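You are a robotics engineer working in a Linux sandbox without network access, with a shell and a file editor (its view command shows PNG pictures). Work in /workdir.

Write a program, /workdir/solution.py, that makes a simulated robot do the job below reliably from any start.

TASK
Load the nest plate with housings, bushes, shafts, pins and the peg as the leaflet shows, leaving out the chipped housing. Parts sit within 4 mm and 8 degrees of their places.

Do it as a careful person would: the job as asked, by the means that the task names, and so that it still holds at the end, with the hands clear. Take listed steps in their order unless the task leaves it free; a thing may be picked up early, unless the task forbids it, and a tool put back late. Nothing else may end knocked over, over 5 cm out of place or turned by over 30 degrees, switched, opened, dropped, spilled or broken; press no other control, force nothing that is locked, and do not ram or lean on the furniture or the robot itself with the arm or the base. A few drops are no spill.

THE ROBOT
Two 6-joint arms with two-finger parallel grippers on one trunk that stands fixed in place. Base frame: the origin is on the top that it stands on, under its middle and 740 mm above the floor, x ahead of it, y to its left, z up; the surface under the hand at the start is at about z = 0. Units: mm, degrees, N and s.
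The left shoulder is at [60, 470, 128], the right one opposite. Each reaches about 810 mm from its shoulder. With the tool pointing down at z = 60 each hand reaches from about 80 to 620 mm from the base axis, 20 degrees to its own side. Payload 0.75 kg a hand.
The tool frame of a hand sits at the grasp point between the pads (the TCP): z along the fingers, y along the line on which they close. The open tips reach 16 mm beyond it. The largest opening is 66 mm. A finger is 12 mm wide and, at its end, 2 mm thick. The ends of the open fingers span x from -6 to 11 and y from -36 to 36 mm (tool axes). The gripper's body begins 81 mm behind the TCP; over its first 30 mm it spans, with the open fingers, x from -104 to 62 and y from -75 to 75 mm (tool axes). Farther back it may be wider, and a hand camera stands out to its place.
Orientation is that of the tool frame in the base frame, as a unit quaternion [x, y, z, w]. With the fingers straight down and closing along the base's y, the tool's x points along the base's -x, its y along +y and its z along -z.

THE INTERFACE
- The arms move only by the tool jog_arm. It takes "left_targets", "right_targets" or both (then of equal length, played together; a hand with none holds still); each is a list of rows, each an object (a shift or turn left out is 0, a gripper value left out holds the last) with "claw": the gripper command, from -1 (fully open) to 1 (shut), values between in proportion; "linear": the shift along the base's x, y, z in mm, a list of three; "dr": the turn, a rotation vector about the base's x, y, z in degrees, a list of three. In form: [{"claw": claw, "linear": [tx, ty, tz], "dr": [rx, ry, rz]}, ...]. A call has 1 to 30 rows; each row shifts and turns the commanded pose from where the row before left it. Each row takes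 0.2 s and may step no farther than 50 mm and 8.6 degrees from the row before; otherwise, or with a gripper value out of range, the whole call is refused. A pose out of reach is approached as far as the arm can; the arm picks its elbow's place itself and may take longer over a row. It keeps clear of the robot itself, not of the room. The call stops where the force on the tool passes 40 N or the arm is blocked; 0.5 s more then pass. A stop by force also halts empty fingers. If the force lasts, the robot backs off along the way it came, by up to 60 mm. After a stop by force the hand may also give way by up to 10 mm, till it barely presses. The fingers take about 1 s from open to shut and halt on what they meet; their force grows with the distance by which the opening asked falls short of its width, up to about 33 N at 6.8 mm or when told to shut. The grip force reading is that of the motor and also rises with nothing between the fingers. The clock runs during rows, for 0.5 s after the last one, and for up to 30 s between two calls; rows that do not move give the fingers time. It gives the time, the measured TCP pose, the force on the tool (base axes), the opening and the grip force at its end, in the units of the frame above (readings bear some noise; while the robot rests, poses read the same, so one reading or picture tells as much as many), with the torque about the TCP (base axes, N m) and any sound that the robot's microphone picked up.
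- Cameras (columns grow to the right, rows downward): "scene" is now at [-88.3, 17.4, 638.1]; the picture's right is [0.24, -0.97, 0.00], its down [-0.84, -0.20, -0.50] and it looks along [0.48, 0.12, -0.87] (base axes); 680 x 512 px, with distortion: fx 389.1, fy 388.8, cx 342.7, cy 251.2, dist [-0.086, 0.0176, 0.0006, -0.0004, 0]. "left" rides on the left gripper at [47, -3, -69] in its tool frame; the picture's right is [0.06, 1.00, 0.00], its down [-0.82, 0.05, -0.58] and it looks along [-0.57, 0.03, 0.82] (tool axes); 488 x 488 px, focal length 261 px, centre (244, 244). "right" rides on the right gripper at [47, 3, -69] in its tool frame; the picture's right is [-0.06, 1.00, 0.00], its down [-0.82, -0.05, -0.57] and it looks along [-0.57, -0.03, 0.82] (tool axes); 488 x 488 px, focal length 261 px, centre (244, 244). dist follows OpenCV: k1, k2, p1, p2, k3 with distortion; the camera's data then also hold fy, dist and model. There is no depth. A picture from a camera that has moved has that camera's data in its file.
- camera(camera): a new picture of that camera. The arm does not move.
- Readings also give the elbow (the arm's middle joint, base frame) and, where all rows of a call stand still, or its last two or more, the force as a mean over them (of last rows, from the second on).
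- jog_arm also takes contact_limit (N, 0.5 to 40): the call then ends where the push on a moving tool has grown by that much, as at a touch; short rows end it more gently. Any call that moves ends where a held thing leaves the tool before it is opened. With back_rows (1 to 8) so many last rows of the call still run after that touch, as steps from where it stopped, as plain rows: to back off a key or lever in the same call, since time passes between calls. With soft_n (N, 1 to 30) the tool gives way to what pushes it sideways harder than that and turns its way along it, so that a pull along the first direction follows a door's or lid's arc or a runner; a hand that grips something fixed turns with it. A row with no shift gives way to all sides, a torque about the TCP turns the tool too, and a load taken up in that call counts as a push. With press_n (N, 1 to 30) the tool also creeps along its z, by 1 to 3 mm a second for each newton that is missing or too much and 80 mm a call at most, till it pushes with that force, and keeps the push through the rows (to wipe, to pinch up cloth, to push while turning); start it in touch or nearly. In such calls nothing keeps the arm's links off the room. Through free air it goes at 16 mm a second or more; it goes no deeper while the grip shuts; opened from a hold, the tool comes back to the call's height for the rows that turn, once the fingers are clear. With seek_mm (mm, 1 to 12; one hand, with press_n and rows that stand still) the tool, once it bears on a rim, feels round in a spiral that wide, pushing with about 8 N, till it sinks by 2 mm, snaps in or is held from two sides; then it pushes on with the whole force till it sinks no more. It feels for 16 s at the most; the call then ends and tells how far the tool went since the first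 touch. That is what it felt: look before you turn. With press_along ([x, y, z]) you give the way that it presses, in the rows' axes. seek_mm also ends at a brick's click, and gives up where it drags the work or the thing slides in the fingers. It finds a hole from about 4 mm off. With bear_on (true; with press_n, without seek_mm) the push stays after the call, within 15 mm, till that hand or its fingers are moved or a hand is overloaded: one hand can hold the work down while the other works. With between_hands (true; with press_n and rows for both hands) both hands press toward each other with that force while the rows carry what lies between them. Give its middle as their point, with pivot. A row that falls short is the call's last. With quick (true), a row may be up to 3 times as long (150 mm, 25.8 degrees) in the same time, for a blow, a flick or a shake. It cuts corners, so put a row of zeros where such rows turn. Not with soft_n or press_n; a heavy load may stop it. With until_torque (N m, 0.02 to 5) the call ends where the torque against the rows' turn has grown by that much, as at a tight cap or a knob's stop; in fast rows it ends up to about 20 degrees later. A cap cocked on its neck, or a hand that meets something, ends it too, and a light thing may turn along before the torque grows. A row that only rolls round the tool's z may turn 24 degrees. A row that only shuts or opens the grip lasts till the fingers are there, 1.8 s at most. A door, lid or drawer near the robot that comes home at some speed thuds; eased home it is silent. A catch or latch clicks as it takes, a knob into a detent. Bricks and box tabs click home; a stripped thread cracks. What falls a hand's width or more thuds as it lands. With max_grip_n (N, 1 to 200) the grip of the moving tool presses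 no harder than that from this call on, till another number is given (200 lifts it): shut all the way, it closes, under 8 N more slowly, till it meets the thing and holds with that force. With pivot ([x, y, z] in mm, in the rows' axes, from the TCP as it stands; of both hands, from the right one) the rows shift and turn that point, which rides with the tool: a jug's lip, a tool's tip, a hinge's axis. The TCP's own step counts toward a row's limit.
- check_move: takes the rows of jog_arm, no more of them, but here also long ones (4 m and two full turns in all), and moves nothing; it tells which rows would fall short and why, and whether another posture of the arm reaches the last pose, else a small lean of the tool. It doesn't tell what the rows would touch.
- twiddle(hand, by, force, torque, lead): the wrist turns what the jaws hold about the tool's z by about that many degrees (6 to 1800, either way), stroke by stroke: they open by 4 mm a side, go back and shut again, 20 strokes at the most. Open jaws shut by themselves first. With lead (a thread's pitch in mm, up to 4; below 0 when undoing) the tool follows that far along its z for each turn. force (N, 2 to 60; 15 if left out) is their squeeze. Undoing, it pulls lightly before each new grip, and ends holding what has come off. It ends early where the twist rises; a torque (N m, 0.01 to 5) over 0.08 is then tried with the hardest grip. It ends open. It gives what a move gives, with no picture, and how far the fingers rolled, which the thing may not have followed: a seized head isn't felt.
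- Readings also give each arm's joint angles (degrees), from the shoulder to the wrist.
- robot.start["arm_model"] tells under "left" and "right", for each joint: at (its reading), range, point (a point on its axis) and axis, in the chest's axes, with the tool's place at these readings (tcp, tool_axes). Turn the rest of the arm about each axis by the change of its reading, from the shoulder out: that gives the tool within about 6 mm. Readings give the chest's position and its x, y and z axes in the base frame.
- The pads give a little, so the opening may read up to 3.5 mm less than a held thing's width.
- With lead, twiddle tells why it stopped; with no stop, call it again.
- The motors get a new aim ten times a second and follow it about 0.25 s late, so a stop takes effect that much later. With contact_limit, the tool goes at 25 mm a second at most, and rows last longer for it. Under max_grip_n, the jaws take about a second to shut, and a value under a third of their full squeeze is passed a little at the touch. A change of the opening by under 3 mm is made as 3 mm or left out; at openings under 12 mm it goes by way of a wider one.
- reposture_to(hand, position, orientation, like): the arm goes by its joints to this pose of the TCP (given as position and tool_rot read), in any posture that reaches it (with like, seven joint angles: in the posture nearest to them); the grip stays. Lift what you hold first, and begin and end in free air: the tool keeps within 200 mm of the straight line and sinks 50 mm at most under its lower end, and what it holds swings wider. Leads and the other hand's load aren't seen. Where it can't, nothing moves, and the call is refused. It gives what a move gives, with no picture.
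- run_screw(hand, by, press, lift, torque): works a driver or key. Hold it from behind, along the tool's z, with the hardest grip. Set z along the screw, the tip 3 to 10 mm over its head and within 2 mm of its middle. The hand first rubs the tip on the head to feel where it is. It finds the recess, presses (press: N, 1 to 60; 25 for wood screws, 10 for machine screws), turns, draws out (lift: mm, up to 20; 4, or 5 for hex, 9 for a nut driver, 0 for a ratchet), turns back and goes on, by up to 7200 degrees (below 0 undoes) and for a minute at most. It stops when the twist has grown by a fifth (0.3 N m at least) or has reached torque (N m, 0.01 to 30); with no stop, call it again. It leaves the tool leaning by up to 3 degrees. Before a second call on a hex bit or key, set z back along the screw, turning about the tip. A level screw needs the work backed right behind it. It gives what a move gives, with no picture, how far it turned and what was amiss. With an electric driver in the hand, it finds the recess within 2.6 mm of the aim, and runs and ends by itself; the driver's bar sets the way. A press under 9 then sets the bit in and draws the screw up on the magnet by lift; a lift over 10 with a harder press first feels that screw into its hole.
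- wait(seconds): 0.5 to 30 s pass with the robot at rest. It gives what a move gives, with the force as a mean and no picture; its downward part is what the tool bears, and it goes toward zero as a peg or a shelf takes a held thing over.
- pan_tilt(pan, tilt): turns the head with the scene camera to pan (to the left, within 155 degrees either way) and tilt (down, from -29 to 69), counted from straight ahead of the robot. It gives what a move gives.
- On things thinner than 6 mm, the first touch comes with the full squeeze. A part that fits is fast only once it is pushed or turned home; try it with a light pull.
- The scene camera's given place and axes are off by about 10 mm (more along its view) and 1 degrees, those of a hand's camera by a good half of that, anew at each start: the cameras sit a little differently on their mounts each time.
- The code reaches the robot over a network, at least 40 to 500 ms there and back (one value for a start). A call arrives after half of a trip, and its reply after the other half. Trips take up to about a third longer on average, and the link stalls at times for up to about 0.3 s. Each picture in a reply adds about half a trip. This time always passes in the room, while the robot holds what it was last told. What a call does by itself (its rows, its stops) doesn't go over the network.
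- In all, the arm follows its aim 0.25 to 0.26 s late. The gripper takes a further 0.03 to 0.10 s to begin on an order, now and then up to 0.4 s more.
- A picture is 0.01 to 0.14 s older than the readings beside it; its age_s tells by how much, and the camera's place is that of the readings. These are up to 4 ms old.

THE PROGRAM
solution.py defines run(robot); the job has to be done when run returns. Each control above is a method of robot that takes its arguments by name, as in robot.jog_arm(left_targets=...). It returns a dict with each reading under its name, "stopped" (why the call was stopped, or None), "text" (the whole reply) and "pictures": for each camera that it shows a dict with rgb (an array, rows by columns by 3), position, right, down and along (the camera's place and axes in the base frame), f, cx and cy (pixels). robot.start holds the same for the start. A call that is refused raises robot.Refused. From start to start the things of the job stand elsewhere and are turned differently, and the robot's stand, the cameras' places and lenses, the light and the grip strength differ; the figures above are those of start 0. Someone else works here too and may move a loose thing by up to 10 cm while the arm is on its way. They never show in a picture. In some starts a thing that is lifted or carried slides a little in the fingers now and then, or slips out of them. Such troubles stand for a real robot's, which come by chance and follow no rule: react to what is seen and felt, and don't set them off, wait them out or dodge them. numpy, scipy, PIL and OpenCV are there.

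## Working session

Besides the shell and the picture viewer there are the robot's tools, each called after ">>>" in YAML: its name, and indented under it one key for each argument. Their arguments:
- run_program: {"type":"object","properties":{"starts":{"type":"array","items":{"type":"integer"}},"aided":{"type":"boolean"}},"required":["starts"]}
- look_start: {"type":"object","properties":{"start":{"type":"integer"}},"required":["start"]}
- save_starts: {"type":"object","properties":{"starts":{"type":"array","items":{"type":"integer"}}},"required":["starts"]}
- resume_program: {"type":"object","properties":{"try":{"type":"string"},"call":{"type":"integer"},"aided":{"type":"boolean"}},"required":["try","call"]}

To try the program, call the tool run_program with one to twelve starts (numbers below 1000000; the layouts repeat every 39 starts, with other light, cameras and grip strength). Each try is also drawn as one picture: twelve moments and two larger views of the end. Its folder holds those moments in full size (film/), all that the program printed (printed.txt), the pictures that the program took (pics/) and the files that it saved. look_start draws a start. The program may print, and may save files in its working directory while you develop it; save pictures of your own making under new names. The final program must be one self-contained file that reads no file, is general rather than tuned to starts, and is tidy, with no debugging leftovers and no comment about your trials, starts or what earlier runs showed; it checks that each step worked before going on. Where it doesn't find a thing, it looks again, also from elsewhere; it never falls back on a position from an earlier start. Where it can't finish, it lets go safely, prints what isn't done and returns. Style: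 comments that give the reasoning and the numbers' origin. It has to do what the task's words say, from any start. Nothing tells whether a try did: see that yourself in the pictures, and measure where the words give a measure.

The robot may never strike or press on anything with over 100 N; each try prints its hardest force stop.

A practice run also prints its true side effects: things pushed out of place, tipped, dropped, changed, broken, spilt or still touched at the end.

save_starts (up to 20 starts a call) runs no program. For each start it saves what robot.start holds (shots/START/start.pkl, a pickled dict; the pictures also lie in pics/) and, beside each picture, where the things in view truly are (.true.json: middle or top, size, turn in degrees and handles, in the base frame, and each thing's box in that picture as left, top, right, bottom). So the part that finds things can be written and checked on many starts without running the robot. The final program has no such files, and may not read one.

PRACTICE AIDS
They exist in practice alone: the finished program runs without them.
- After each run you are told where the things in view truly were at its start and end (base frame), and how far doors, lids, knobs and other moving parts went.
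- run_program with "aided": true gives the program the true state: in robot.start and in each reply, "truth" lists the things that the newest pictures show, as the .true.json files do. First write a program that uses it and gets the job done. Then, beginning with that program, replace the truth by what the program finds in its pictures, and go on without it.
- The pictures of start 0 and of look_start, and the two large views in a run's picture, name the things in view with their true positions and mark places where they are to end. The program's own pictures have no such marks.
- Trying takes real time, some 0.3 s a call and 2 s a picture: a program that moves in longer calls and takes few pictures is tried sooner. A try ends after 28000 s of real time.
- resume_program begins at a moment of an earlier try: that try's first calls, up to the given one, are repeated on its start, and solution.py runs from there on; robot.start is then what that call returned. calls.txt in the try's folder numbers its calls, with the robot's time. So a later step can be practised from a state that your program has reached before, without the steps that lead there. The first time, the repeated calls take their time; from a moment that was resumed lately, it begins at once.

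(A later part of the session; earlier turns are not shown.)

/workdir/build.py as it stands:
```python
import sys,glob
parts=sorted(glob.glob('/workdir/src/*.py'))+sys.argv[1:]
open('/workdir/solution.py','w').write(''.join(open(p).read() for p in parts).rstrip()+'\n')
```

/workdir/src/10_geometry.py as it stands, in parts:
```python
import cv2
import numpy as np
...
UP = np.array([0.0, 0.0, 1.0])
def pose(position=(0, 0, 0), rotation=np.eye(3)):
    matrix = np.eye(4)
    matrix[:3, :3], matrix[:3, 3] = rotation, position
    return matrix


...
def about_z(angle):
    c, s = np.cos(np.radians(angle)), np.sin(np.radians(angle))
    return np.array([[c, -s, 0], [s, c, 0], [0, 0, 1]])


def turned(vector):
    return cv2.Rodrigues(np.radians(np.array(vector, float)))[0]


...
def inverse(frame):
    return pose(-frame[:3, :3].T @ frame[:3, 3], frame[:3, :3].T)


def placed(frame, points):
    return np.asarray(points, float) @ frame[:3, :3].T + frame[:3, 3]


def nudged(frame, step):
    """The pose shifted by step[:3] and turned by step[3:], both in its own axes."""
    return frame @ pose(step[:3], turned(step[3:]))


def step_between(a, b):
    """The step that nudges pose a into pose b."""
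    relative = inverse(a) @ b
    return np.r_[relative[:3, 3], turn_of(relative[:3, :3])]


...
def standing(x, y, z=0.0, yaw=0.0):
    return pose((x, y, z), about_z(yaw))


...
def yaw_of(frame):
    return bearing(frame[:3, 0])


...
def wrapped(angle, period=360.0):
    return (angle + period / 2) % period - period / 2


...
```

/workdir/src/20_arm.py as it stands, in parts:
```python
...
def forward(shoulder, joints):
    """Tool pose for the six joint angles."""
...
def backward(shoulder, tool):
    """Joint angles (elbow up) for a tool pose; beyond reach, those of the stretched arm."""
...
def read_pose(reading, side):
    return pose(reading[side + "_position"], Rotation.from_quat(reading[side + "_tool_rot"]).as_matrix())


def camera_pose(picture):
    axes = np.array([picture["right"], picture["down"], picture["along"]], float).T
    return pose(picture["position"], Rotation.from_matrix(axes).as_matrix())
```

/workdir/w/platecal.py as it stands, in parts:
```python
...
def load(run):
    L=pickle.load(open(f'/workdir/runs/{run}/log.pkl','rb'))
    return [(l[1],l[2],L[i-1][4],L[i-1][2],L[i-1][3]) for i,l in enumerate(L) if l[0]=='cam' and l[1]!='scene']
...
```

View /workdir/w/a.jpg

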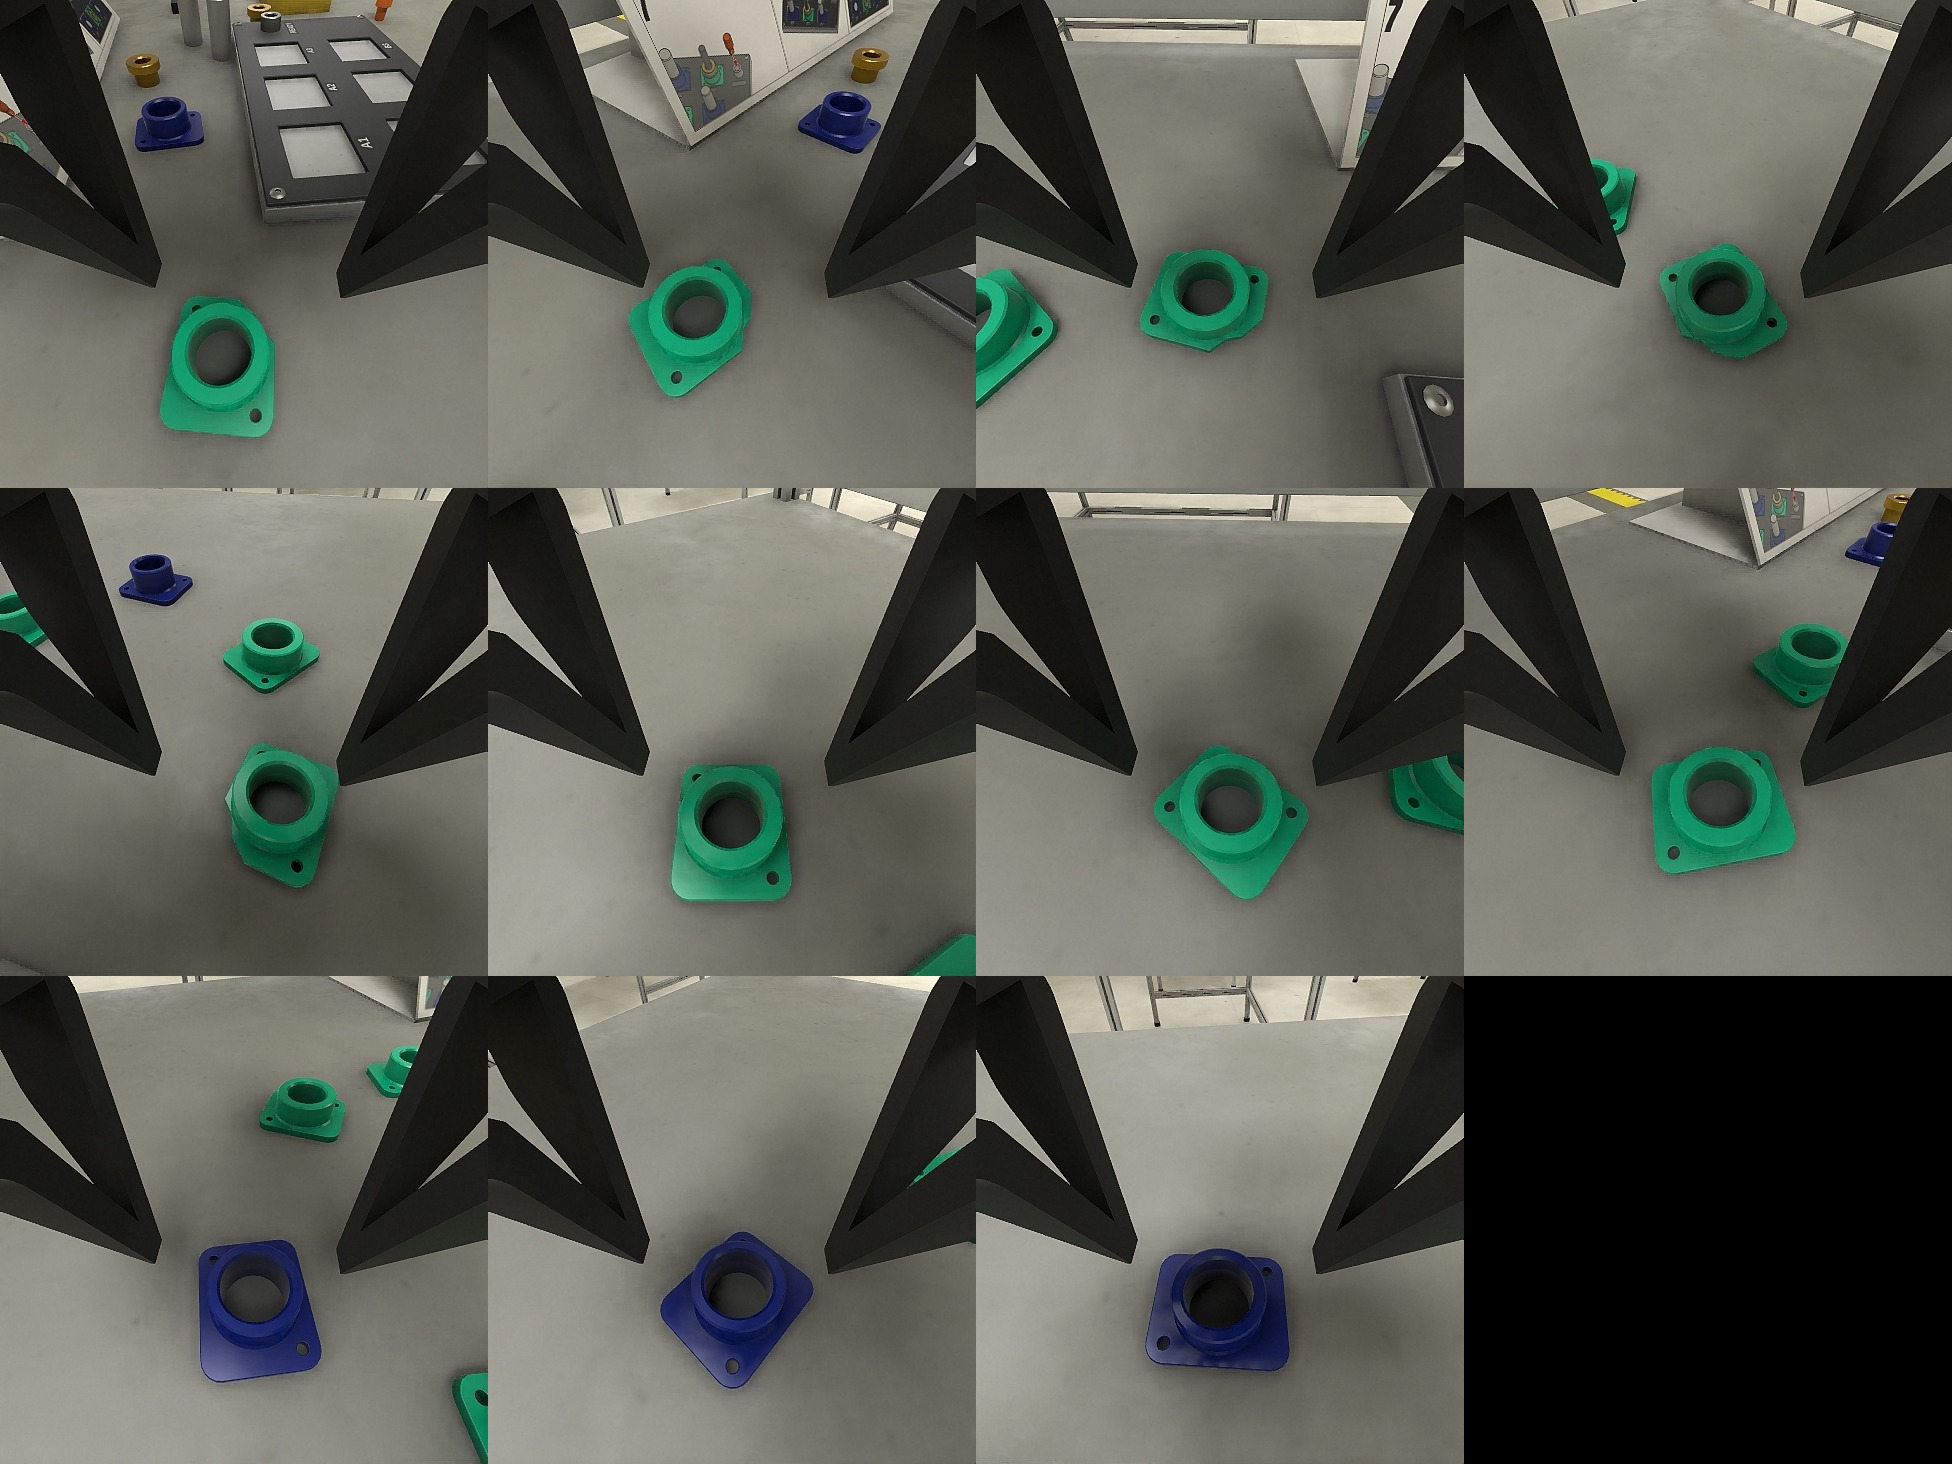

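View /workdir/w/b.jpg

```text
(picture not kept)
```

View /workdir/w/c.jpg

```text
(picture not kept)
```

```bash
cd /workdir
python3 - <<'E'
import pickle,cv2,numpy as np,sys
sys.path.insert(0,'/workdir'); from solution import *
np.set_printoptions(precision=2,suppress=True,linewidth=200)
L=pickle.load(open('runs/006_start78/log.pkl','rb'))
S=[l[2] for l in L if l[0]=='cam' and l[3]=='side' and l[1]=='left']
ims=[]
for p in S:
    ims.append(cv2.resize(p['rgb'][::-1,::-1,::-1][140:330,165:335],None,fx=4,fy=4,interpolation=cv2.INTER_CUBIC))
cv2.imwrite('w/a.jpg',(255*(np.hstack(ims)/255)**.6).astype(np.uint8))
SH=np.array([60,-470,128.])
for i,l in enumerate(L):
    if l[0]=='sweep':
        _,h,T,r=L[i-1]
        qc=backward(SH,T); q=backward(SH,read_pose(r,h)); print(q-qc, end=' | ' if i%4<2 else '\n')
print()
print('big moves')
prev={}
for l in L:
    if l[0]=='go':
        _,h,T,r=l; sh=SH*[1,-1 if h=='left' else 1,1]
        qc=backward(sh,T); q=backward(sh,read_pose(r,h))
        if h in prev and abs(qc-prev[h]).max()>5 and h=='right': print(h[0],(qc-prev[h]).round(),q-qc)
        prev[h]=qc
print([ (l[3][l[1]+'_width'],l[3][l[1]+'_finger_force']) for i,l in enumerate(L[:-1]) if L[i+1][0]=='cam' and L[i+1][3]=='finger'])
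E
```

```text
[-0.33  0.57  0.9  -0.19 -0.12 -0.14]
[-0.29  0.64  0.78 -0.11 -0.03 -0.14] | [-0.39  0.62  0.88  0.05  0.01 -0.27]
[-0.2   0.47  1.15 -0.21 -0.4  -0.21] | [-0.28  0.54  1.1  -0.12 -0.24 -0.45]
[-0.29  0.63  1.01 -0.01 -0.24 -0.48] | [-0.37  0.64  1.   -0.04 -0.27 -0.2 ]
[ 0.01  1.02  0.66  0.25 -0.09  0.27] | [0.38 1.49 0.09 0.25 0.35 0.21]
[ 0.36  1.87 -0.22  0.3   0.28  0.44] | [ 0.34  2.22  0.02  0.33 -0.12  0.37]
[ 0.32  2.45 -0.05  0.42  0.13  0.48] | [ 0.41  2.51 -0.3   0.07  0.33  0.66]
[ 0.32  2.32 -0.05  0.27 -0.09  0.14] | [ 0.31  2.51 -0.21  0.39  0.12  0.16]
[ 0.43  2.33  0.02  0.25 -0.09  0.33] | [ 0.05  1.82  0.7  -0.04 -0.48 -0.18]
[-0.39  1.39  1.12  0.1  -0.3  -0.31] | [-0.13  0.98  1.49 -0.23 -0.79 -0.27]
[-0.24  0.71  1.08 -0.1  -0.39 -0.38] | [-0.31  0.74  0.83 -0.04  0.02 -0.44]
[-0.26  0.5   1.1  -0.21 -0.38 -0.16] | [-0.36  0.69  0.63  0.03 -0.12 -0.54]
[-0.48  0.36  1.02 -0.16 -0.35 -0.17] | [-0.59  0.35  1.17  0.11 -0.44 -0.52]
[-0.59  0.54  1.05 -0.06 -0.3  -0.81] | [-0.23  0.36  1.06 -0.38 -0.43 -0.  ]
[-0.45  0.3   1.21  0.02 -0.53 -0.52] | [-0.27  0.36  1.15 -0.09 -0.4   0.06]
[0.12 0.79 0.62 0.29 0.03 0.  ] | [ 0.42  1.04  0.24  0.17 -0.09  0.49]
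[ 0.32  1.14  0.28  0.08 -0.04  0.55] | [ 0.16  1.09  0.3   0.17 -0.27  0.  ]
[ 0.49  1.25  0.16  0.11 -0.18  0.49] | [ 0.39  1.18  0.13  0.25 -0.03  0.61]
[ 0.56  1.27  0.09  0.13 -0.05  0.37] | [ 0.31  1.29 -0.04  0.25  0.03  0.34]
[ 0.31  1.29  0.05  0.38 -0.15  0.55] | [-0.04  0.81  0.49  0.04 -0.54  0.05]
[-0.45  0.48  0.84 -0.01 -0.23 -0.59] | [-0.14  0.6   0.9  -0.23 -0.36  0.11]
[-0.2   0.43  0.95 -0.05 -0.4  -0.15] | [-0.12  0.28  1.08 -0.27 -0.3  -0.24]
[-0.42  0.37  1.03  0.01 -0.3  -0.29] | 
big moves
r [ 80.  69. -70.   5.  -0.  28.] [-0.34  0.81  1.03 -0.31 -0.67  0.07]
r [ -2.   8. -13.   0.   5. -62.] [0.28 1.01 0.38 0.   0.11 0.29]
r [  7. -10.  10.  -8.  -7.  86.] [-0.38  1.89  1.12  0.07 -0.32 -0.54]
r [ -8.  -2.  14.  11. -31. -57.] [ 0.23  1.38  0.23 -0.12  0.06  0.2 ]
r [ 10.  -5.  12. -13.   1.  38.] [-0.34  2.36  0.05  0.16 -0.57 -0.35]
r [-12.  15. -29.  10.  31. -94.] [ 0.31  0.47  1.41  0.14 -0.41  0.39]
r [-3. -3.  8. -0. -5. 52.] [ 0.33  2.48 -0.08 -0.08  0.06 -0.34]
r [ -2.  15. -20.  -0.   5.  38.] [ 0.39 -0.05  2.39 -0.18 -0.99 -0.48]
r [  0.  -0.   0.   0.  -0. -40.] [ 0.36  1.21  0.45 -0.15  0.17  0.4 ]
r [  0.   0.   0.   0.   0. -40.] [ 0.32  1.68 -0.16 -0.13  0.38  0.42]
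r [ -5. -23.  37.  -0. -13.  35.] [ 0.33  1.87  0.57 -0.04 -0.24 -0.09]
r [ -0.   3.   7.  -0. -10.  50.] [ 0.28  0.75  0.5  -0.04 -0.32 -0.3 ]
r [  0.   0.   0.   0.  -0. -50.] [ 0.26  0.83  0.65  0.   -0.1   0.29]
r [  0.   0.   0.   0.   0. -50.] [ 0.27  0.94  0.35 -0.07  0.16  0.64]
r [ 19. -20.  20.  -0.   1.  69.] [-0.21  1.66  0.55 -0.15 -0.48 -0.38]
r [  0.   4.   6.  -0. -10.  50.] [-0.2   0.61  0.12 -0.12 -0.06 -0.33]
r [ -0.  -0.   0.   0.   0. -50.] [-0.23  0.66  0.37 -0.07 -0.01  0.17]
r [  0.   0.   0.   0.   0. -50.] [-0.18  0.7   0.43 -0.09 -0.02  0.37]
r [  1. -29.  26.  -0.   3.  51.] [-0.22  1.43  0.1  -0.09 -0.52 -0.29]
r [ 0.  3.  4. -0. -7. 50.] [-0.14  0.4   0.18  0.07 -0.27 -0.45]
r [  0.   0.   0.   0.   0. -50.] [-0.12  0.78  0.23  0.08 -0.36  0.28]
r [  0.   0.   0.   0.  -0. -50.] [-0.12  0.74  0.47 -0.05 -0.42  0.39]
r [-22.   7. -18.  -0.  11.  28.] [ 0.25  0.18  1.33  0.08 -0.35 -0.57]
r [ -0.   2.   4.   0.  -6. -30.] [ 0.27  0.29  0.39 -0.11 -0.17  0.32]
r [ 0.  0.  0. -0.  0. 50.] [ 0.22  0.48  0.54  0.12 -0.25 -0.24]
r [ 0.  0.  0. -0.  0. 50.] [ 0.29  0.48  0.61 -0.04 -0.22 -0.15]
r [-15. -24.  21.   0.   2. -15.] [ 0.56  0.94  0.45  0.13 -0.7   0.55]
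r [ 25.  49. -66.  -0.  16. -25.] [-0.33  0.55  0.9   0.19  0.08  0.46]
r [-27. -52.  66.  -2. -16.  -7.] [ 0.03  1.08  0.24  0.23 -0.36 -0.21]
r [ 17.  30. -40.  -2.   8.  46.] [-0.21  0.01  1.62  0.25 -0.34 -0.45]
r [  0.   0.   0.   0.   0. -90.] [-0.23  0.74  0.73 -0.03  0.09  0.39]
[(66.1, 0.1), (50.2, 0.1), (36.1, 0.0), (23.9, 0.0), (12.2, 0.1), (0.0, 25.6), (66.1, 0.1), (50.2, 0.1), (36.1, 0.1), (23.9, 0.1), (12.2, 0.1), (0.0, 25.7)]
```

View /workdir/w/a.jpg

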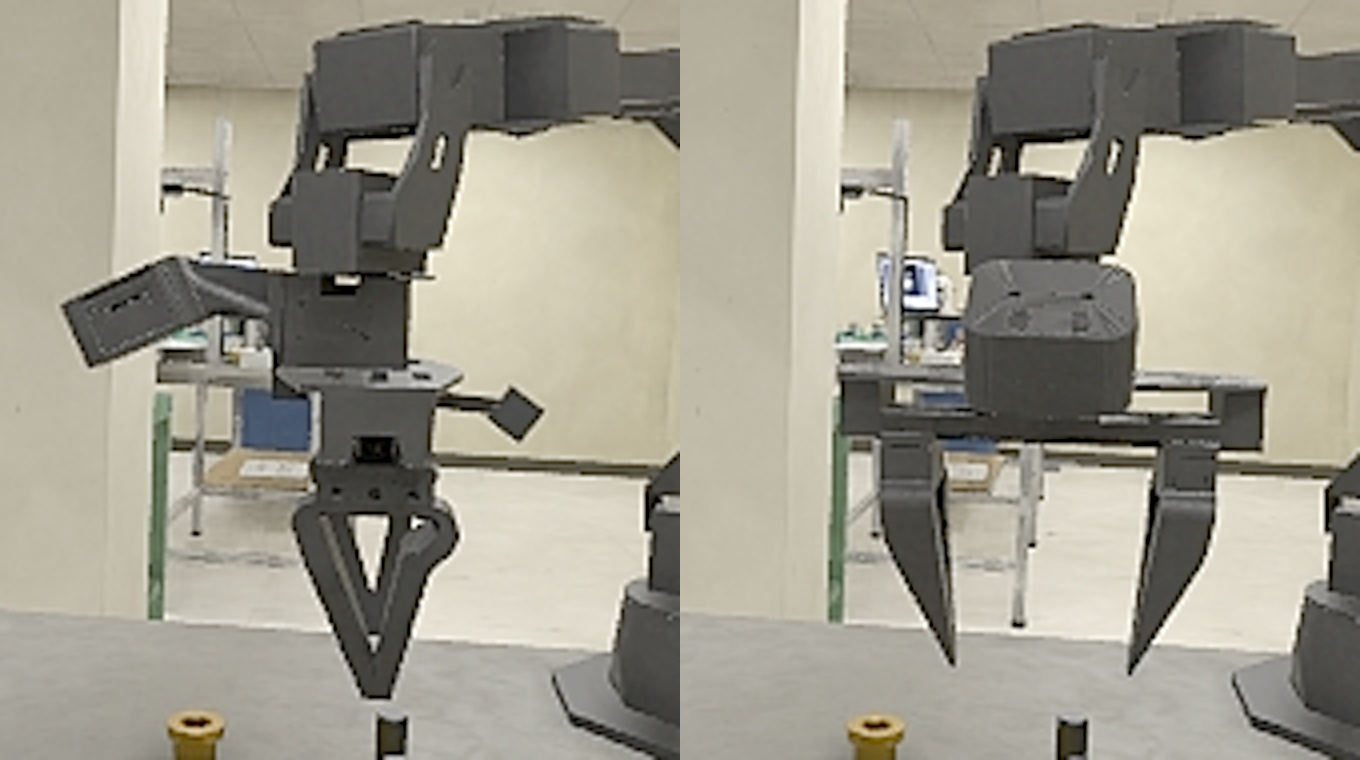

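```bash
cd /workdir
cat > src/30_view.py <<'E'
# ---------------------------------------------------------------- pictures

# Hue, its tolerance (degrees) and least saturation of the coloured things, after white balance.
TINTS = {"green": (155, 28, 0.30), "blue": (234, 26, 0.28), "brass": (41, 13, 0.42), "orange": (17, 13, 0.48)}
# What changes across an edge, going outward: it gets lighter, the tint ends, or anything at all.
LIGHTER, TINT_ENDS, ANY = range(3)


def ramp(value, low, high):
    return np.clip((value - low) / (high - low), 0, 1)


def sample(image, pixels):
    """Image values at an array of pixel positions."""
    flat = pixels.reshape(-1, 2).T[::-1]
    planes = [map_coordinates(plane, flat, order=1, mode="nearest") for plane in np.atleast_3d(image).transpose(2, 0, 1)]
    return np.stack(planes, -1).reshape(pixels.shape[:-1] + image.shape[2:])


class View:
    """A picture with the true pose of its camera and a mask of what is hidden in it."""

    def __init__(self, picture, frame):
        self.frame = frame
        self.focal = np.array([picture["f"], picture.get("fy", picture["f"])])
        self.centre = np.array([picture["cx"], picture["cy"]])
        self.distortion = np.array(picture.get("dist", np.zeros(5)), float)
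        rgb = picture["rgb"].astype(np.float32)
        # Bench, board and floor are grey and fill most of any picture: they set colour and brightness.
        coarse = rgb[::4, ::4].reshape(-1, 3)
        level = coarse.mean(1)
        grey = (level > np.percentile(level, 45)) & (np.ptp(coarse, axis=1) < 0.3 * level)
        self.rgb = rgb * np.float32(128 / np.median(coarse[grey] if grey.any() else coarse + 1, axis=0))
        self.hsv = cv2.cvtColor(cv2.GaussianBlur(self.rgb, (0, 0), 0.7) / 255, cv2.COLOR_RGB2HSV)
        self.hidden = np.zeros(rgb.shape[:2], np.uint8)

    @property
    def eye(self):
        return self.frame[:3, 3]

    def project(self, points):
        local = (np.asarray(points, float) - self.eye) @ self.frame[:3, :3]
        flat = local[..., :2] / np.maximum(local[..., 2:], 1.0)
        if self.distortion.any():
            k1, k2, p1, p2, k3 = self.distortion
            x, y = flat[..., 0], flat[..., 1]
            r = np.minimum(x * x + y * y, 4.0)
            gain = 1 + r * (k1 + r * (k2 + r * k3))
            flat = np.stack([x * gain + 2 * p1 * x * y + p2 * (r + 2 * x * x),
                             y * gain + p1 * (r + 2 * y * y) + 2 * p2 * x * y], -1)
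        return flat * self.focal + self.centre

    def on_level(self, pixels, height):
        """Where the pixels' rays meet a level plane; far off for rays that don't."""
        flat = cv2.undistortPoints(((np.reshape(pixels, (-1, 1, 2)) - self.centre) / self.focal),
                                   np.eye(3), self.distortion)[:, 0]
        rays = np.c_[flat, np.ones(len(flat))] @ self.frame[:3, :3].T
        return self.eye + rays * ((height - self.eye[2]) / np.minimum(rays[:, 2:], -1e-3))

    def shows(self, pixels):
        size = np.array(self.hidden.shape[::-1])
        index = np.clip(pixels, 0, size - 1).round().astype(int)
        inside = ((pixels > 3) & (pixels < size - 4)).all(-1)
        return inside & (self.hidden[index[..., 1], index[..., 0]] == 0)

    def hide(self, bodies, margin=2):
        """Mask convex bodies, each given by points in the base frame."""
        for points in bodies:
            points = points[(points - self.eye) @ self.frame[:3, 2] > 4]
            if len(points) > 2:
                hull = cv2.convexHull(self.project(points).round().astype(np.int32))
                cv2.fillConvexPoly(self.hidden, hull, 1)
                cv2.polylines(self.hidden, [hull], True, 1, 2 * margin + 1)

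    def without(self, bodies, margin=2):
        """A copy of this view in which those bodies are masked as well."""
        view = copy.copy(self)
        view.hidden = self.hidden.copy()
        view.hide(bodies, margin)
        return view

    def tint(self, name):
        """How surely each pixel has that colour, from 0 to 1."""
        hue, tolerance, saturation = TINTS[name]
        return (ramp(abs(wrapped(self.hsv[..., 0] - hue)), tolerance + 3, tolerance - 3)
                * ramp(self.hsv[..., 1], saturation - 0.08, saturation + 0.08)
                * ramp(self.hsv[..., 2], 0.05, 0.09)).astype(np.float32)

    def edges_near(self, pixels, normals, kinds, reach, tint):
        """Offset along its normal and strength of the best edge within reach of each pixel."""
        steps = np.arange(-reach - 2.5, reach + 2.6, 0.5)
        line = pixels[:, None] + normals[:, None] * steps[:, None]
        slope = 2 * gaussian_filter1d(sample(self.rgb, line), 1.3, axis=1, order=1, mode="nearest")
        response = np.sqrt((slope ** 2).mean(2))
        response[kinds == LIGHTER] = slope[kinds == LIGHTER].mean(2)
        peak = (response >= np.roll(response, 1, 1)) & (response > np.roll(response, -1, 1))
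        worth = response * peak * (abs(steps) <= reach)
        if tint is not None:
            share = sample(tint, line)
            ends = np.clip(np.roll(share, 4, 1) - np.roll(share, -5, 1), 0, 1)
            worth = np.where((kinds == TINT_ENDS)[:, None], worth * ends, worth)
        # The root keeps a strong edge at the end of the reach from outbidding a fair one close by.
        best = (np.sqrt(np.maximum(worth, 0)) * np.exp(-0.5 * (steps / reach) ** 2)).argmax(1).clip(1, len(steps) - 2)
        rows = np.arange(len(best))
        a, b, c = (response[rows, best + k] for k in (-1, 0, 1))
        return steps[best] + 0.25 * np.clip((a - c) / np.minimum(a - 2 * b + c, -1e-6), -2, 2), worth[rows, best]


def normals_of(view, frame, points, tangents):
    """Picture normals of a contour; they point outward if it runs anticlockwise seen from above."""
    along = view.project(placed(frame, points + 0.3 * tangents)) - view.project(placed(frame, points))
    return along[:, ::-1] * [-1, 1] / (np.linalg.norm(along, axis=1, keepdims=True) + 1e-9)


Fit = collections.namedtuple("Fit", "frame support count")


def fit(view, shape, guess, spread, reaches=(7, 4, 2.5, 2), pivot=0.0):
    """Pull a shape's edges onto those of the picture.

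    spread tells how far the guess may be off in its own six axes, turning about a point at the
    height pivot. support is the share of the count visible edge points that found an edge.
    """
    tint = view.tint(shape.tint) if shape.tint else None
    lift, prior, step = pose((0, 0, pivot)), np.diag(1 / np.square(spread)), np.zeros(6)

    def frame_at(change):
        return nudged(guess @ lift, change) @ inverse(lift)

    for reach in reaches:
        points, normals, kinds = shape.edges(view, frame_at(step))
        pixels = view.project(placed(frame_at(step), points))
        seen = view.shows(pixels) & view.shows(pixels + 2 * normals) & view.shows(pixels - 2 * normals)
        if seen.sum() < 8:
            return Fit(guess, 0.0, 0)
        points, normals, pixels = points[seen], normals[seen], pixels[seen]
        offsets, strength = view.edges_near(pixels, normals, kinds[seen], reach, tint)
        found = pixels + normals * offsets[:, None]

        def misses(change):
            return ((view.project(placed(frame_at(change), points)) - found) * normals).sum(1)

        # Neighbouring points err alike, so a long outline counts as 60 points of 0.5 pixels' scatter.
        trust = ramp(strength, 1.0, 5.0) * 4 * min(1.0, 60 / len(points))
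        miss = misses(step)
        slopes = np.stack([(misses(step + 0.01 * axis) - miss) / 0.01 for axis in np.eye(6)], 1)
        for scale in np.array([0.7, 0.5, 0.35, 0.25, 0.25]) * reach:
            weighted = slopes.T * trust / (1 + (miss / scale) ** 2) ** 2
            change = -np.linalg.solve(weighted @ slopes + prior, weighted @ miss + prior @ step)
            step, miss = step + change, miss + slopes @ change
    return Fit(frame_at(step), float(np.mean((abs(miss) < 1.1) & (strength > 2))), len(points))


E
sed -i 's/^import cv2$/import collections\nimport copy\n\nimport cv2/' src/10_geometry.py
cat > src/40_shapes.py <<'E'
# ---------------------------------------------------------------- shapes
# All sizes were measured in calibrated close-ups. A part's origin is the middle of its foot.


def circle(radius, height, count=40):
    angles = np.linspace(0, 2 * np.pi, count, endpoint=False)
    return np.c_[radius * np.cos(angles), radius * np.sin(angles), np.full(count, height)]


def barrel(radius, low, high, bevel_low=0.0, bevel_high=0.0):
    return np.vstack([circle(radius - bevel_low, low), circle(radius, low + bevel_low),
                      circle(radius, high - bevel_high), circle(radius - bevel_high, high)])


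def slab(length, width, high, corner):
    ring = circle(corner, 0.0, 24) @ about_z(7.5).T
    ring[:, :2] += np.sign(ring[:, :2]) * [length / 2 - corner, width / 2 - corner]
    return np.vstack([ring, ring + high * UP])


def within_hull(hull, pixels, margin):
    sides = np.roll(hull, -1, 0) - hull
    outward = sides[:, ::-1] * [1, -1] / (np.linalg.norm(sides, axis=1, keepdims=True) + 1e-9)
    return (((pixels[:, None] - hull) * outward).sum(2) < margin).all(1)


class Shape:
    """A part as convex bodies, whose joint outline is its silhouette, and rims seen on its top."""

    def __init__(self, tint, bodies, rims):
        self.tint, self.bodies, self.rims = tint, bodies, rims

    def bodies_at(self, frame):
        return [placed(frame, body) for body in self.bodies]

    def edges(self, view, frame):
        outlines = []
        for body in self.bodies:
            pixels = view.project(placed(frame, body))
            order = cv2.convexHull(pixels.astype(np.float32), returnPoints=False)[:, 0]
            outlines.append((body[order], pixels[order]))
        pieces = []
        for corners, hull in outlines:
            sides = np.roll(hull, -1, 0) - hull
            lengths = np.linalg.norm(sides, axis=1) + 1e-9
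            ends = np.cumsum(lengths)
            marks = np.linspace(0, ends[-1], int(np.clip(ends[-1] / 3, 16, 110)), endpoint=False)
            side = np.searchsorted(ends, marks, "right")
            share = 1 - (ends[side] - marks) / lengths[side]
            points = corners[side] + (np.roll(corners, -1, 0) - corners)[side] * share[:, None]
            pixels = view.project(placed(frame, points))
            free = np.ones(len(points), bool)
            for _, other in outlines:
                if other is not hull:
                    free &= ~within_hull(other, pixels, 0.3)
            normals = sides[side, ::-1] * [1, -1] / lengths[side, None]
            pieces.append((points[free], normals[free], np.full(free.sum(), TINT_ENDS if self.tint else ANY)))
        if placed(inverse(frame), view.eye)[2] > self.bodies[-1][:, 2].max() + 8:
            for radius, height in self.rims:
                points = circle(radius, height)
                pieces.append((points, normals_of(view, frame, points, np.cross(UP, points) / radius),
                               np.full(len(points), ANY)))
        return [np.concatenate(column) for column in zip(*pieces)]


class Plate:
    """The nest plate. Its origin is on its top, amid the pockets; x points to row A, y to column 1."""

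    tint = None
    TOP, DEPTH = 15.0, 3.0
    POCKET = np.array([50.9, 60.9])
    NESTS = {row + column: np.array([x, y, 0.0]) for row, x in (("A", 43.15), ("B", -43.15))
             for column, y in (("1", 85.4), ("2", 0.0), ("3", -85.4))}
    CORNERS = np.array([[89.7, 138.0, 0], [-89.7, 138.0, 0], [-89.7, -191.5, 0], [89.7, -191.5, 0]])

    def __init__(self, empty=tuple(NESTS)):
        self.empty = empty

    def edges(self, view, frame):
        eye = placed(inverse(frame), view.eye)
        points, tangents = [], []
        for name in self.empty:
            corners = self.NESTS[name] + np.c_[self.POCKET / 2 * [[1, 1], [1, -1], [-1, -1], [-1, 1]], np.zeros(4)]
            for a, b in zip(corners, np.roll(corners, -1, 0)):
                # Where the eye sees a pocket's wall, the light floor begins 1.8 mm lower.
                sunk = 1.8 * (np.cross(b - a, UP) @ (eye - a) > 0)
                points += list(np.linspace(a, b, 10)[1:-1] - sunk * UP)
                tangents += [b - a] * 8
        for a, b in zip(self.CORNERS, np.roll(self.CORNERS, -1, 0)):
            # The near sides show a striped flank; only the far ones stand clean against the bench.
            if np.cross(b - a, UP) @ (eye - a) < 0:
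                points += list(np.linspace(a, b, 24)[2:-2])
                tangents += [b - a] * 20
        points, tangents = np.reshape(points, (-1, 3)), np.reshape(tangents, (-1, 3))
        tangents = tangents / np.linalg.norm(tangents, axis=1, keepdims=True)
        return points, normals_of(view, frame, points, tangents), np.full(len(points), LIGHTER)

    def contrast(self, view, frames):
        """For each pose, how well light pockets in a dark sheet match the picture (-1 to 1)."""
        grid = np.array([[x, y, 0.0] for x in np.arange(-84, 85, 7) for y in np.arange(-182, 134, 9)])
        light = np.zeros(len(grid))
        for middle in self.NESTS.values():
            light += (abs(grid - middle)[:, :2] < self.POCKET / 2).all(1)
        brightness, scores = np.minimum(view.rgb.mean(2), 150), []
        for frame in frames:
            pixels = view.project(placed(frame, grid))
            seen = view.shows(pixels)
            index = pixels[seen].round().astype(int)
            enough = light[seen].sum() > 60 and (1 - light[seen]).sum() > 60
            scores.append(np.corrcoef(brightness[index[:, 1], index[:, 0]], light[seen])[0, 1] if enough else -1)
        return np.nan_to_num(scores, nan=-1.0)


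E
cat > w/dev.py <<'E'
import sys,pickle,glob
src=''.join(open(p).read() for p in sorted(glob.glob('/workdir/src/*.py')))
exec(compile(src,'src','exec'))
np.set_printoptions(precision=2,suppress=True,linewidth=200)
def draw(view,shape,frame,sc=3,pad=25,im=None):
    P,N,K=shape.edges(view,frame); uv=view.project(placed(frame,P)); ok=view.shows(uv)
    lo=np.clip(uv.min(0)-pad,0,None).astype(int); hi=np.minimum(uv.max(0)+pad,view.rgb.shape[1::-1]).astype(int)
    im=np.clip(view.rgb[lo[1]:hi[1],lo[0]:hi[0],::-1],0,255).astype(np.uint8)
    if im.size==0: return np.zeros((10,10,3),np.uint8)
    if sc>20: sc=sc/max(im.shape[:2])
    im=cv2.resize(im,None,fx=sc,fy=sc,interpolation=cv2.INTER_CUBIC)
    for u,o in zip((uv-lo+.5)*sc-.5,ok): cv2.circle(im,tuple(u.round().astype(int).tolist()),1,(0,0,255) if o else (255,255,0),-1)
    return im[::-1,::-1].copy() if view.rgb.shape[0]==view.rgb.shape[1] else im
def tile(ims,cols,out='/workdir/w/a.jpg',labels=None):
    H=max(i.shape[0] for i in ims);W=max(i.shape[1] for i in ims)
    ims=[cv2.copyMakeBorder(i,0,H-i.shape[0],0,W-i.shape[1],0) for i in ims]
    if labels:
        for i,l in zip(ims,labels): cv2.putText(i,str(l),(3,14),0,.45,(0,255,255),1)
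    while len(ims)%cols: ims.append(ims[0]*0)
    cv2.imwrite(out,np.vstack([np.hstack(ims[i:i+cols]) for i in range(0,len(ims),cols)]),[1,92])
E
cat > w/geo.py <<'E'
exec(open('/workdir/w/dev.py').read())
# calibrate start 78 from both runs, then store views
SH={'left':np.array([60,470,128.]),'right':np.array([60,-470,128.])}
MT={'left':pose([47,-3,-67.85],turned(np.degrees([-0.4899,-0.4613,1.46]))),'right':pose([47,3,-67.9],turned(np.degrees([-0.4688,-0.4976,1.5747])))}
def cam(h,p,x):
    q=backward(SH[h],camera_pose(p)@inverse(MT[h]))
    tool=forward(SH[h],q+x[:6]); return tool@nudged(np.eye(4),x[6:12])@MT[h],tool
ac=pickle.load(open('/workdir/w/ac.pkl','rb'))
X={};PL={}
for run in ac:
    rows=ac[run]
    def res(x):
        Pl=standing(*x[:4]);o=[]
        for d in rows:
            p=dict(position=d['tn'],right=d['Rn'][:,0],down=d['Rn'][:,1],along=d['Rn'][:,2])
            c=cam(d['h'],p,x[4:16] if d['h']=='left' else x[16:])[0]
            o.append(step_between(c,Pl@pose(d['t']*1.004,d['R']))*[1,1,1,4,4,4])
        return np.r_[np.ravel(o),x[4:]*.1,(x[2]-15)*10]
    s=least_squares(res,np.r_[325,172,15,0,np.zeros(24)]);print(run,s.x[:4],s.x[4:16],s.x[16:],np.std(s.fun))
    X[run]={'left':s.x[4:16],'right':s.x[16:]};PL[run]=standing(*s.x[:4])
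L=pickle.load(open('/workdir/runs/006_start78/log.pkl','rb'))
V=[]
for i,l in enumerate(L):
    if l[0]=='cam' and l[1]!='scene':
        c,tool=cam(l[1],l[2],X['005_start78'][l[1]])
        w=[m for m in L[:i] if m[0]=='go'][-1][3][l[1]+'_width']
        V.append((l[3],l[1],l[2],c,tool,w))
V0=[]
for run in ac:
    L=pickle.load(open(f'/workdir/runs/{run}/log.pkl','rb'))
    for l in L:
        if l[0]=='cam' and l[1]!='scene':
            c,tool=cam(l[1],l[2],X[run][l[1]]);V0.append((run,l[1],l[2],c,tool,66.))
pickle.dump((V,V0,PL),open('/workdir/w/views.pkl','wb'))
E
python3 w/geo.py
cat > w/geo2.py <<'E'
exec(open('/workdir/w/dev.py').read())
V,V0,PL=pickle.load(open('/workdir/w/views.pkl','rb'))
ims=[]
# finger corners in the tool frame: intersect rays with the plane y=+-w/2
for tag,h,p,c,tool,w in [v for v in V if v[0]=='finger' and v[5]>60]+V0[::30][:4]:
    v=View(p,inverse(tool)@c)
    for s in(1,-1):
        X,Z=np.meshgrid(np.arange(-14,18,.125),np.arange(-10,22,.125))
        uv=v.project(np.stack([X,X*0+s*w/2,Z],-1)).astype(np.float32)
        im=cv2.remap(np.clip(v.rgb*1.8,0,255).astype(np.uint8),uv[...,0],uv[...,1],cv2.INTER_CUBIC)[:,:,::-1].copy()
        for x in(-5,0,5,10): cv2.line(im,((x+14)*8,0),((x+14)*8,255),(0,0,255) if x==0 else (0,200,200),1)
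        for z in(0,16): cv2.line(im,(0,(z+10)*8),(255,(z+10)*8),(0,0,255),1)
        ims.append(im)
tile(ims,6)
E
python3 w/geo2.py
```

```text
005_start0 [324.57 172.77  15.    -0.55] [-0.37  0.09  0.05 -0.53 -0.68 -1.06  0.51  1.4  -5.62 -0.27 -0.52 -1.06] [ 1.26  0.34  0.11 -5.19  0.81 -1.06  2.79 -0.27  2.    0.19 -0.14 -1.06] 0.3187343263707366
005_start39 [324.4  173.21  15.    -0.55] [-0.36  0.08  0.09 -0.36 -0.66 -0.91 -2.53  4.42 -0.49 -0.61 -0.2  -0.91] [ 1.33  0.34  0.03 -5.26  0.77 -0.91 -0.68  0.2  -2.3   0.07 -0.48 -0.91] 0.3114383421661381
005_start78 [324.4  172.25  15.    -0.69] [-0.58  0.12 -0.03 -0.45 -0.59 -1.03  0.7   1.22 -1.95 -0.67  0.24 -1.03] [  1.24   0.36   0.05  -5.15   0.85  -0.91   1.47  -2.51 -12.27  -0.7   -0.71  -0.91] 0.3598739390811298
```

View /workdir/w/a.jpg

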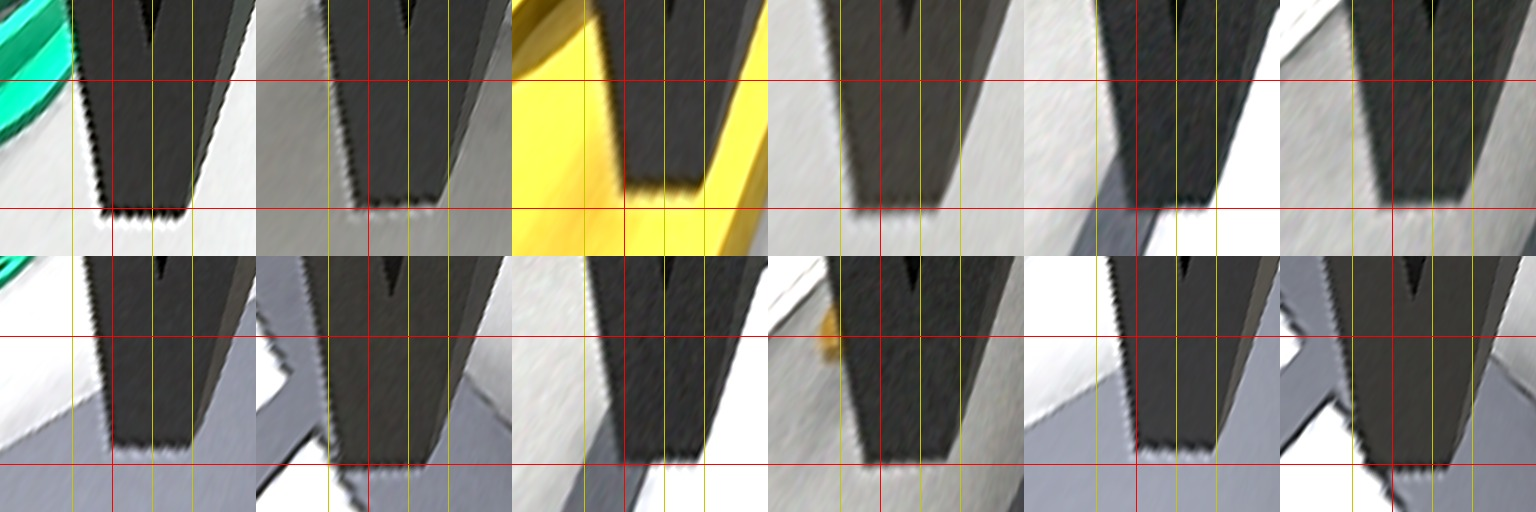

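```bash
cd /workdir
cat > w/geo3.py <<'E'
exec(open('/workdir/w/dev.py').read())
V,V0,PL=pickle.load(open('/workdir/w/views.pkl','rb'))
def finger_bodies(tool,w):
    out=[]
    for s in(1,-1):
        P=np.array([[-1.5,0,15.5],[9,0,15.5],[-1.5,2,15.5],[9,2,15.5],[-16,0,-40],[-16,22,-40],[24,0,-25],[24,17,-25],[36,0,-42],[36,24,-42],[-20,0,-75],[-20,24,-75],[25,0,-75],[25,24,-75]],float)
        P[:,1]=s*(P[:,1]+w/2); out.append(placed(tool,P))
    return out
views=[]
for tag,h,p,c,tool,w in V+[v for v in V0 if v[0]=='005_start78']:
    v=View(p,c);v.hide(finger_bodies(tool,w));views.append((tag,v))
def hous(t):
    return lambda g:Shape(t,[slab(g[0],g[1],g[2],g[3]),barrel(g[4],g[2],g[5],0,g[6])],[(g[7],g[8])])
M={'green':(hous('green'),[58,48,5,7,20,20,1,13.5,19],[(422,501,55),(150,164,-85),(217,497,-12)],[1,1,1,1,1,0,1,1,1]),
'blue':(hous('blue'),[58,48,5,7,18,23,1,13.5,22],[(297,577,-9),(484,201,5),(142,308,3)],[1,1,1,1,1,0,1,1,1]),
'bush':(lambda g:Shape('brass',[barrel(g[0],0,g[1],g[2]),barrel(g[3],g[1],g[4],0,g[5])],[(g[6],g[7])]),[12.5,14,1,17,22,.7,9,21],[(373,-58,0),(515,100,0),(398,-336,0)],[1,1,1,1,0,1,1,1]),
'peg':(lambda g:Shape('orange',[barrel(g[0],0,g[1],g[2]),barrel(g[3],g[1],g[4],g[6],g[5])],[]),[6.5,14,1,11,34,1.5,1],[(192,-57,0)],[1,1,1,1,0,1,1]),
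'pin':(lambda g:Shape(None,[barrel(g[0],0,g[1],g[2],g[3])],[(g[4],g[5])]),[12.5,57,1.2,1.2,11.5,57],[(143,-186,0),(468,-8,0)],[0,0,1,1,1,1]),
'socket':(lambda g:Shape(None,[],[(g[0],g[1]),(g[2],g[3])]),[12.5,27,7.5,27],[(372,22,0)],[1,1,1,1]),
}
class Rings:
    tint=None
    def __init__(s,g): s.g=g
    def edges(s,view,frame):
        P=np.vstack([circle(s.g[0],s.g[1]),circle(s.g[2],s.g[3])[::-1]]);T=np.cross(UP,P)/10;T[:40]*=-1
        return P,normals_of(view,frame,P,T),np.full(80,LIGHTER)
M['socket']=(Rings,)+M['socket'][1:]
ims=[];labs=[]
for name in sys.argv[1:]:
    mk,g,inst,free=M[name];g=np.array(g,float);free=np.array(free,bool)
    obs=[]
    for x,y,yaw in inst:
        for tag,v in views:
            if tag in('side',) : continue
            if name=='bush' and x==373 and tag in('peg','pin','shaft','finger'): continue
            F=standing(x,y,0,yaw);d=np.linalg.norm(v.eye-F[:3,3])
            if d>(230 if name!='peg' else 300): continue
            P=mk(g).edges(v,F)[0]
            if v.shows(v.project(placed(F,P))).mean()<.97: continue
            f=fit(v,mk(g),F,[3,3,.3,.1,.1,3 if len(g)==9 else .01])
            if f.support>.5: obs.append([v,f.frame,F])
    sp=np.array([3,3,.3,.1,.1,3 if len(g)==9 else .01])
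    g0=g.copy()
    def dist(v,sh,F,m):
        P,N,K=sh.edges(v,F);uv=v.project(placed(F,P));k=np.linalg.norm(m[:,None]-uv,axis=2).argmin(1);return ((uv[k]-m)*N[k]).sum(1)
    for it in range(5):
        H=np.diag(np.where(free,1/2.**2,1e6));B=H@(g-g0);sup=[]
        for o in obs:
            v,F,F0=o;sh=mk(g);f=fit(v,sh,pose(np.r_[F[:2,3],0],about_z(yaw_of(F))),sp,(3,2));F=o[1]=f.frame;sup.append(f.support)
            P,N,K=sh.edges(v,F);uv=v.project(placed(F,P));off,st=v.edges_near(uv,N,K,2.5,v.tint(sh.tint) if sh.tint else None)
            m=(uv+N*off[:,None])[st>3];r=dist(v,sh,F,m)
            J=np.array([(dist(v,sh,nudged(F,e*.1),m)-dist(v,sh,nudged(F,-e*.1),m))/.2 for e in np.eye(6)]+[(dist(v,mk(g+e*.1),F,m)-dist(v,mk(g-e*.1),F,m))/.2 for e in np.eye(len(g))]).T
            w=(abs(J).max(1)<8)/(1+(r/.7)**2)**2*2
            A=J.T@(J*w[:,None]);b=J.T@(r*w);A[:6,:6]+=np.diag(1/sp**2);b[2]+=F[2,3]/sp[2]**2;Ai=np.linalg.inv(A[:6,:6])
            H+=A[6:,6:]-A[6:,:6]@Ai@A[:6,6:];B+=b[6:]-A[6:,:6]@Ai@b[:6]
        g=g-np.linalg.solve(H,B)
    print(name,len(obs),g,'sd',np.sqrt(np.diag(np.linalg.inv(H))),'support',np.mean(sup).round(2))
    print('   pos err',np.array([o[1][:3,3]-o[2][:3,3] for o in obs])[:5].round(1).tolist())
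    obs.sort(key=lambda o:np.linalg.norm(o[0].eye-o[1][:3,3]))
    for o in [obs[0],obs[len(obs)//3],obs[-1]]: ims.append(draw(o[0],mk(g),o[1],320,10));labs.append(name)
tile(ims,6,labels=labs)
E
python3 w/geo3.py green blue bush peg pin socket
```

```text
green 2 [57.5  47.55  4.59  8.1  20.31 20.    1.06 13.12 18.66] sd [0.31 0.45 0.33 0.48 0.24 0.   0.37 0.09 0.18] support 1.0
   pos err [[3.7, -6.8, 0.1], [2.0, -4.2, -0.2]]
blue 1 [57.75 47.9   4.45  8.02 18.   23.    1.   13.42 21.55] sd [0.73 0.54 1.25 0.3  2.   0.   2.   0.15 1.  ] support 1.0
   pos err [[3.7, -2.7, -0.0]]
bush 1 [12.51 14.72  0.88 16.85 22.    0.59  8.64 20.12] sd [0.33 1.04 1.2  0.16 0.   0.95 0.11 0.96] support 0.84
   pos err [[-2.5, -4.2, -0.0]]
peg 6 [ 6.7  14.86  1.04 10.69 34.    1.38  1.61] sd [0.13 0.71 0.61 0.06 0.   0.51 0.65] support 1.0
   pos err [[-2.7, -3.8, 0.0], [-2.6, -4.3, -0.0], [-2.2, -4.5, 0.1], [-1.1, -4.0, -0.1], [-0.7, -3.4, -0.1]]
pin 3 [12.5  57.    0.5   1.49 11.33 56.69] sd [0.   0.   0.42 0.2  0.05 0.16] support 0.85
   pos err [[-2.9, -3.2, 0.1], [-3.4, -3.4, -0.1], [-2.8, -6.3, -0.5]]
socket 1 [12.88 27.41  7.43 26.65] sd [0.19 1.18 0.13 1.19] support 0.99
   pos err [[-5.3, -4.5, 0.0]]
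```

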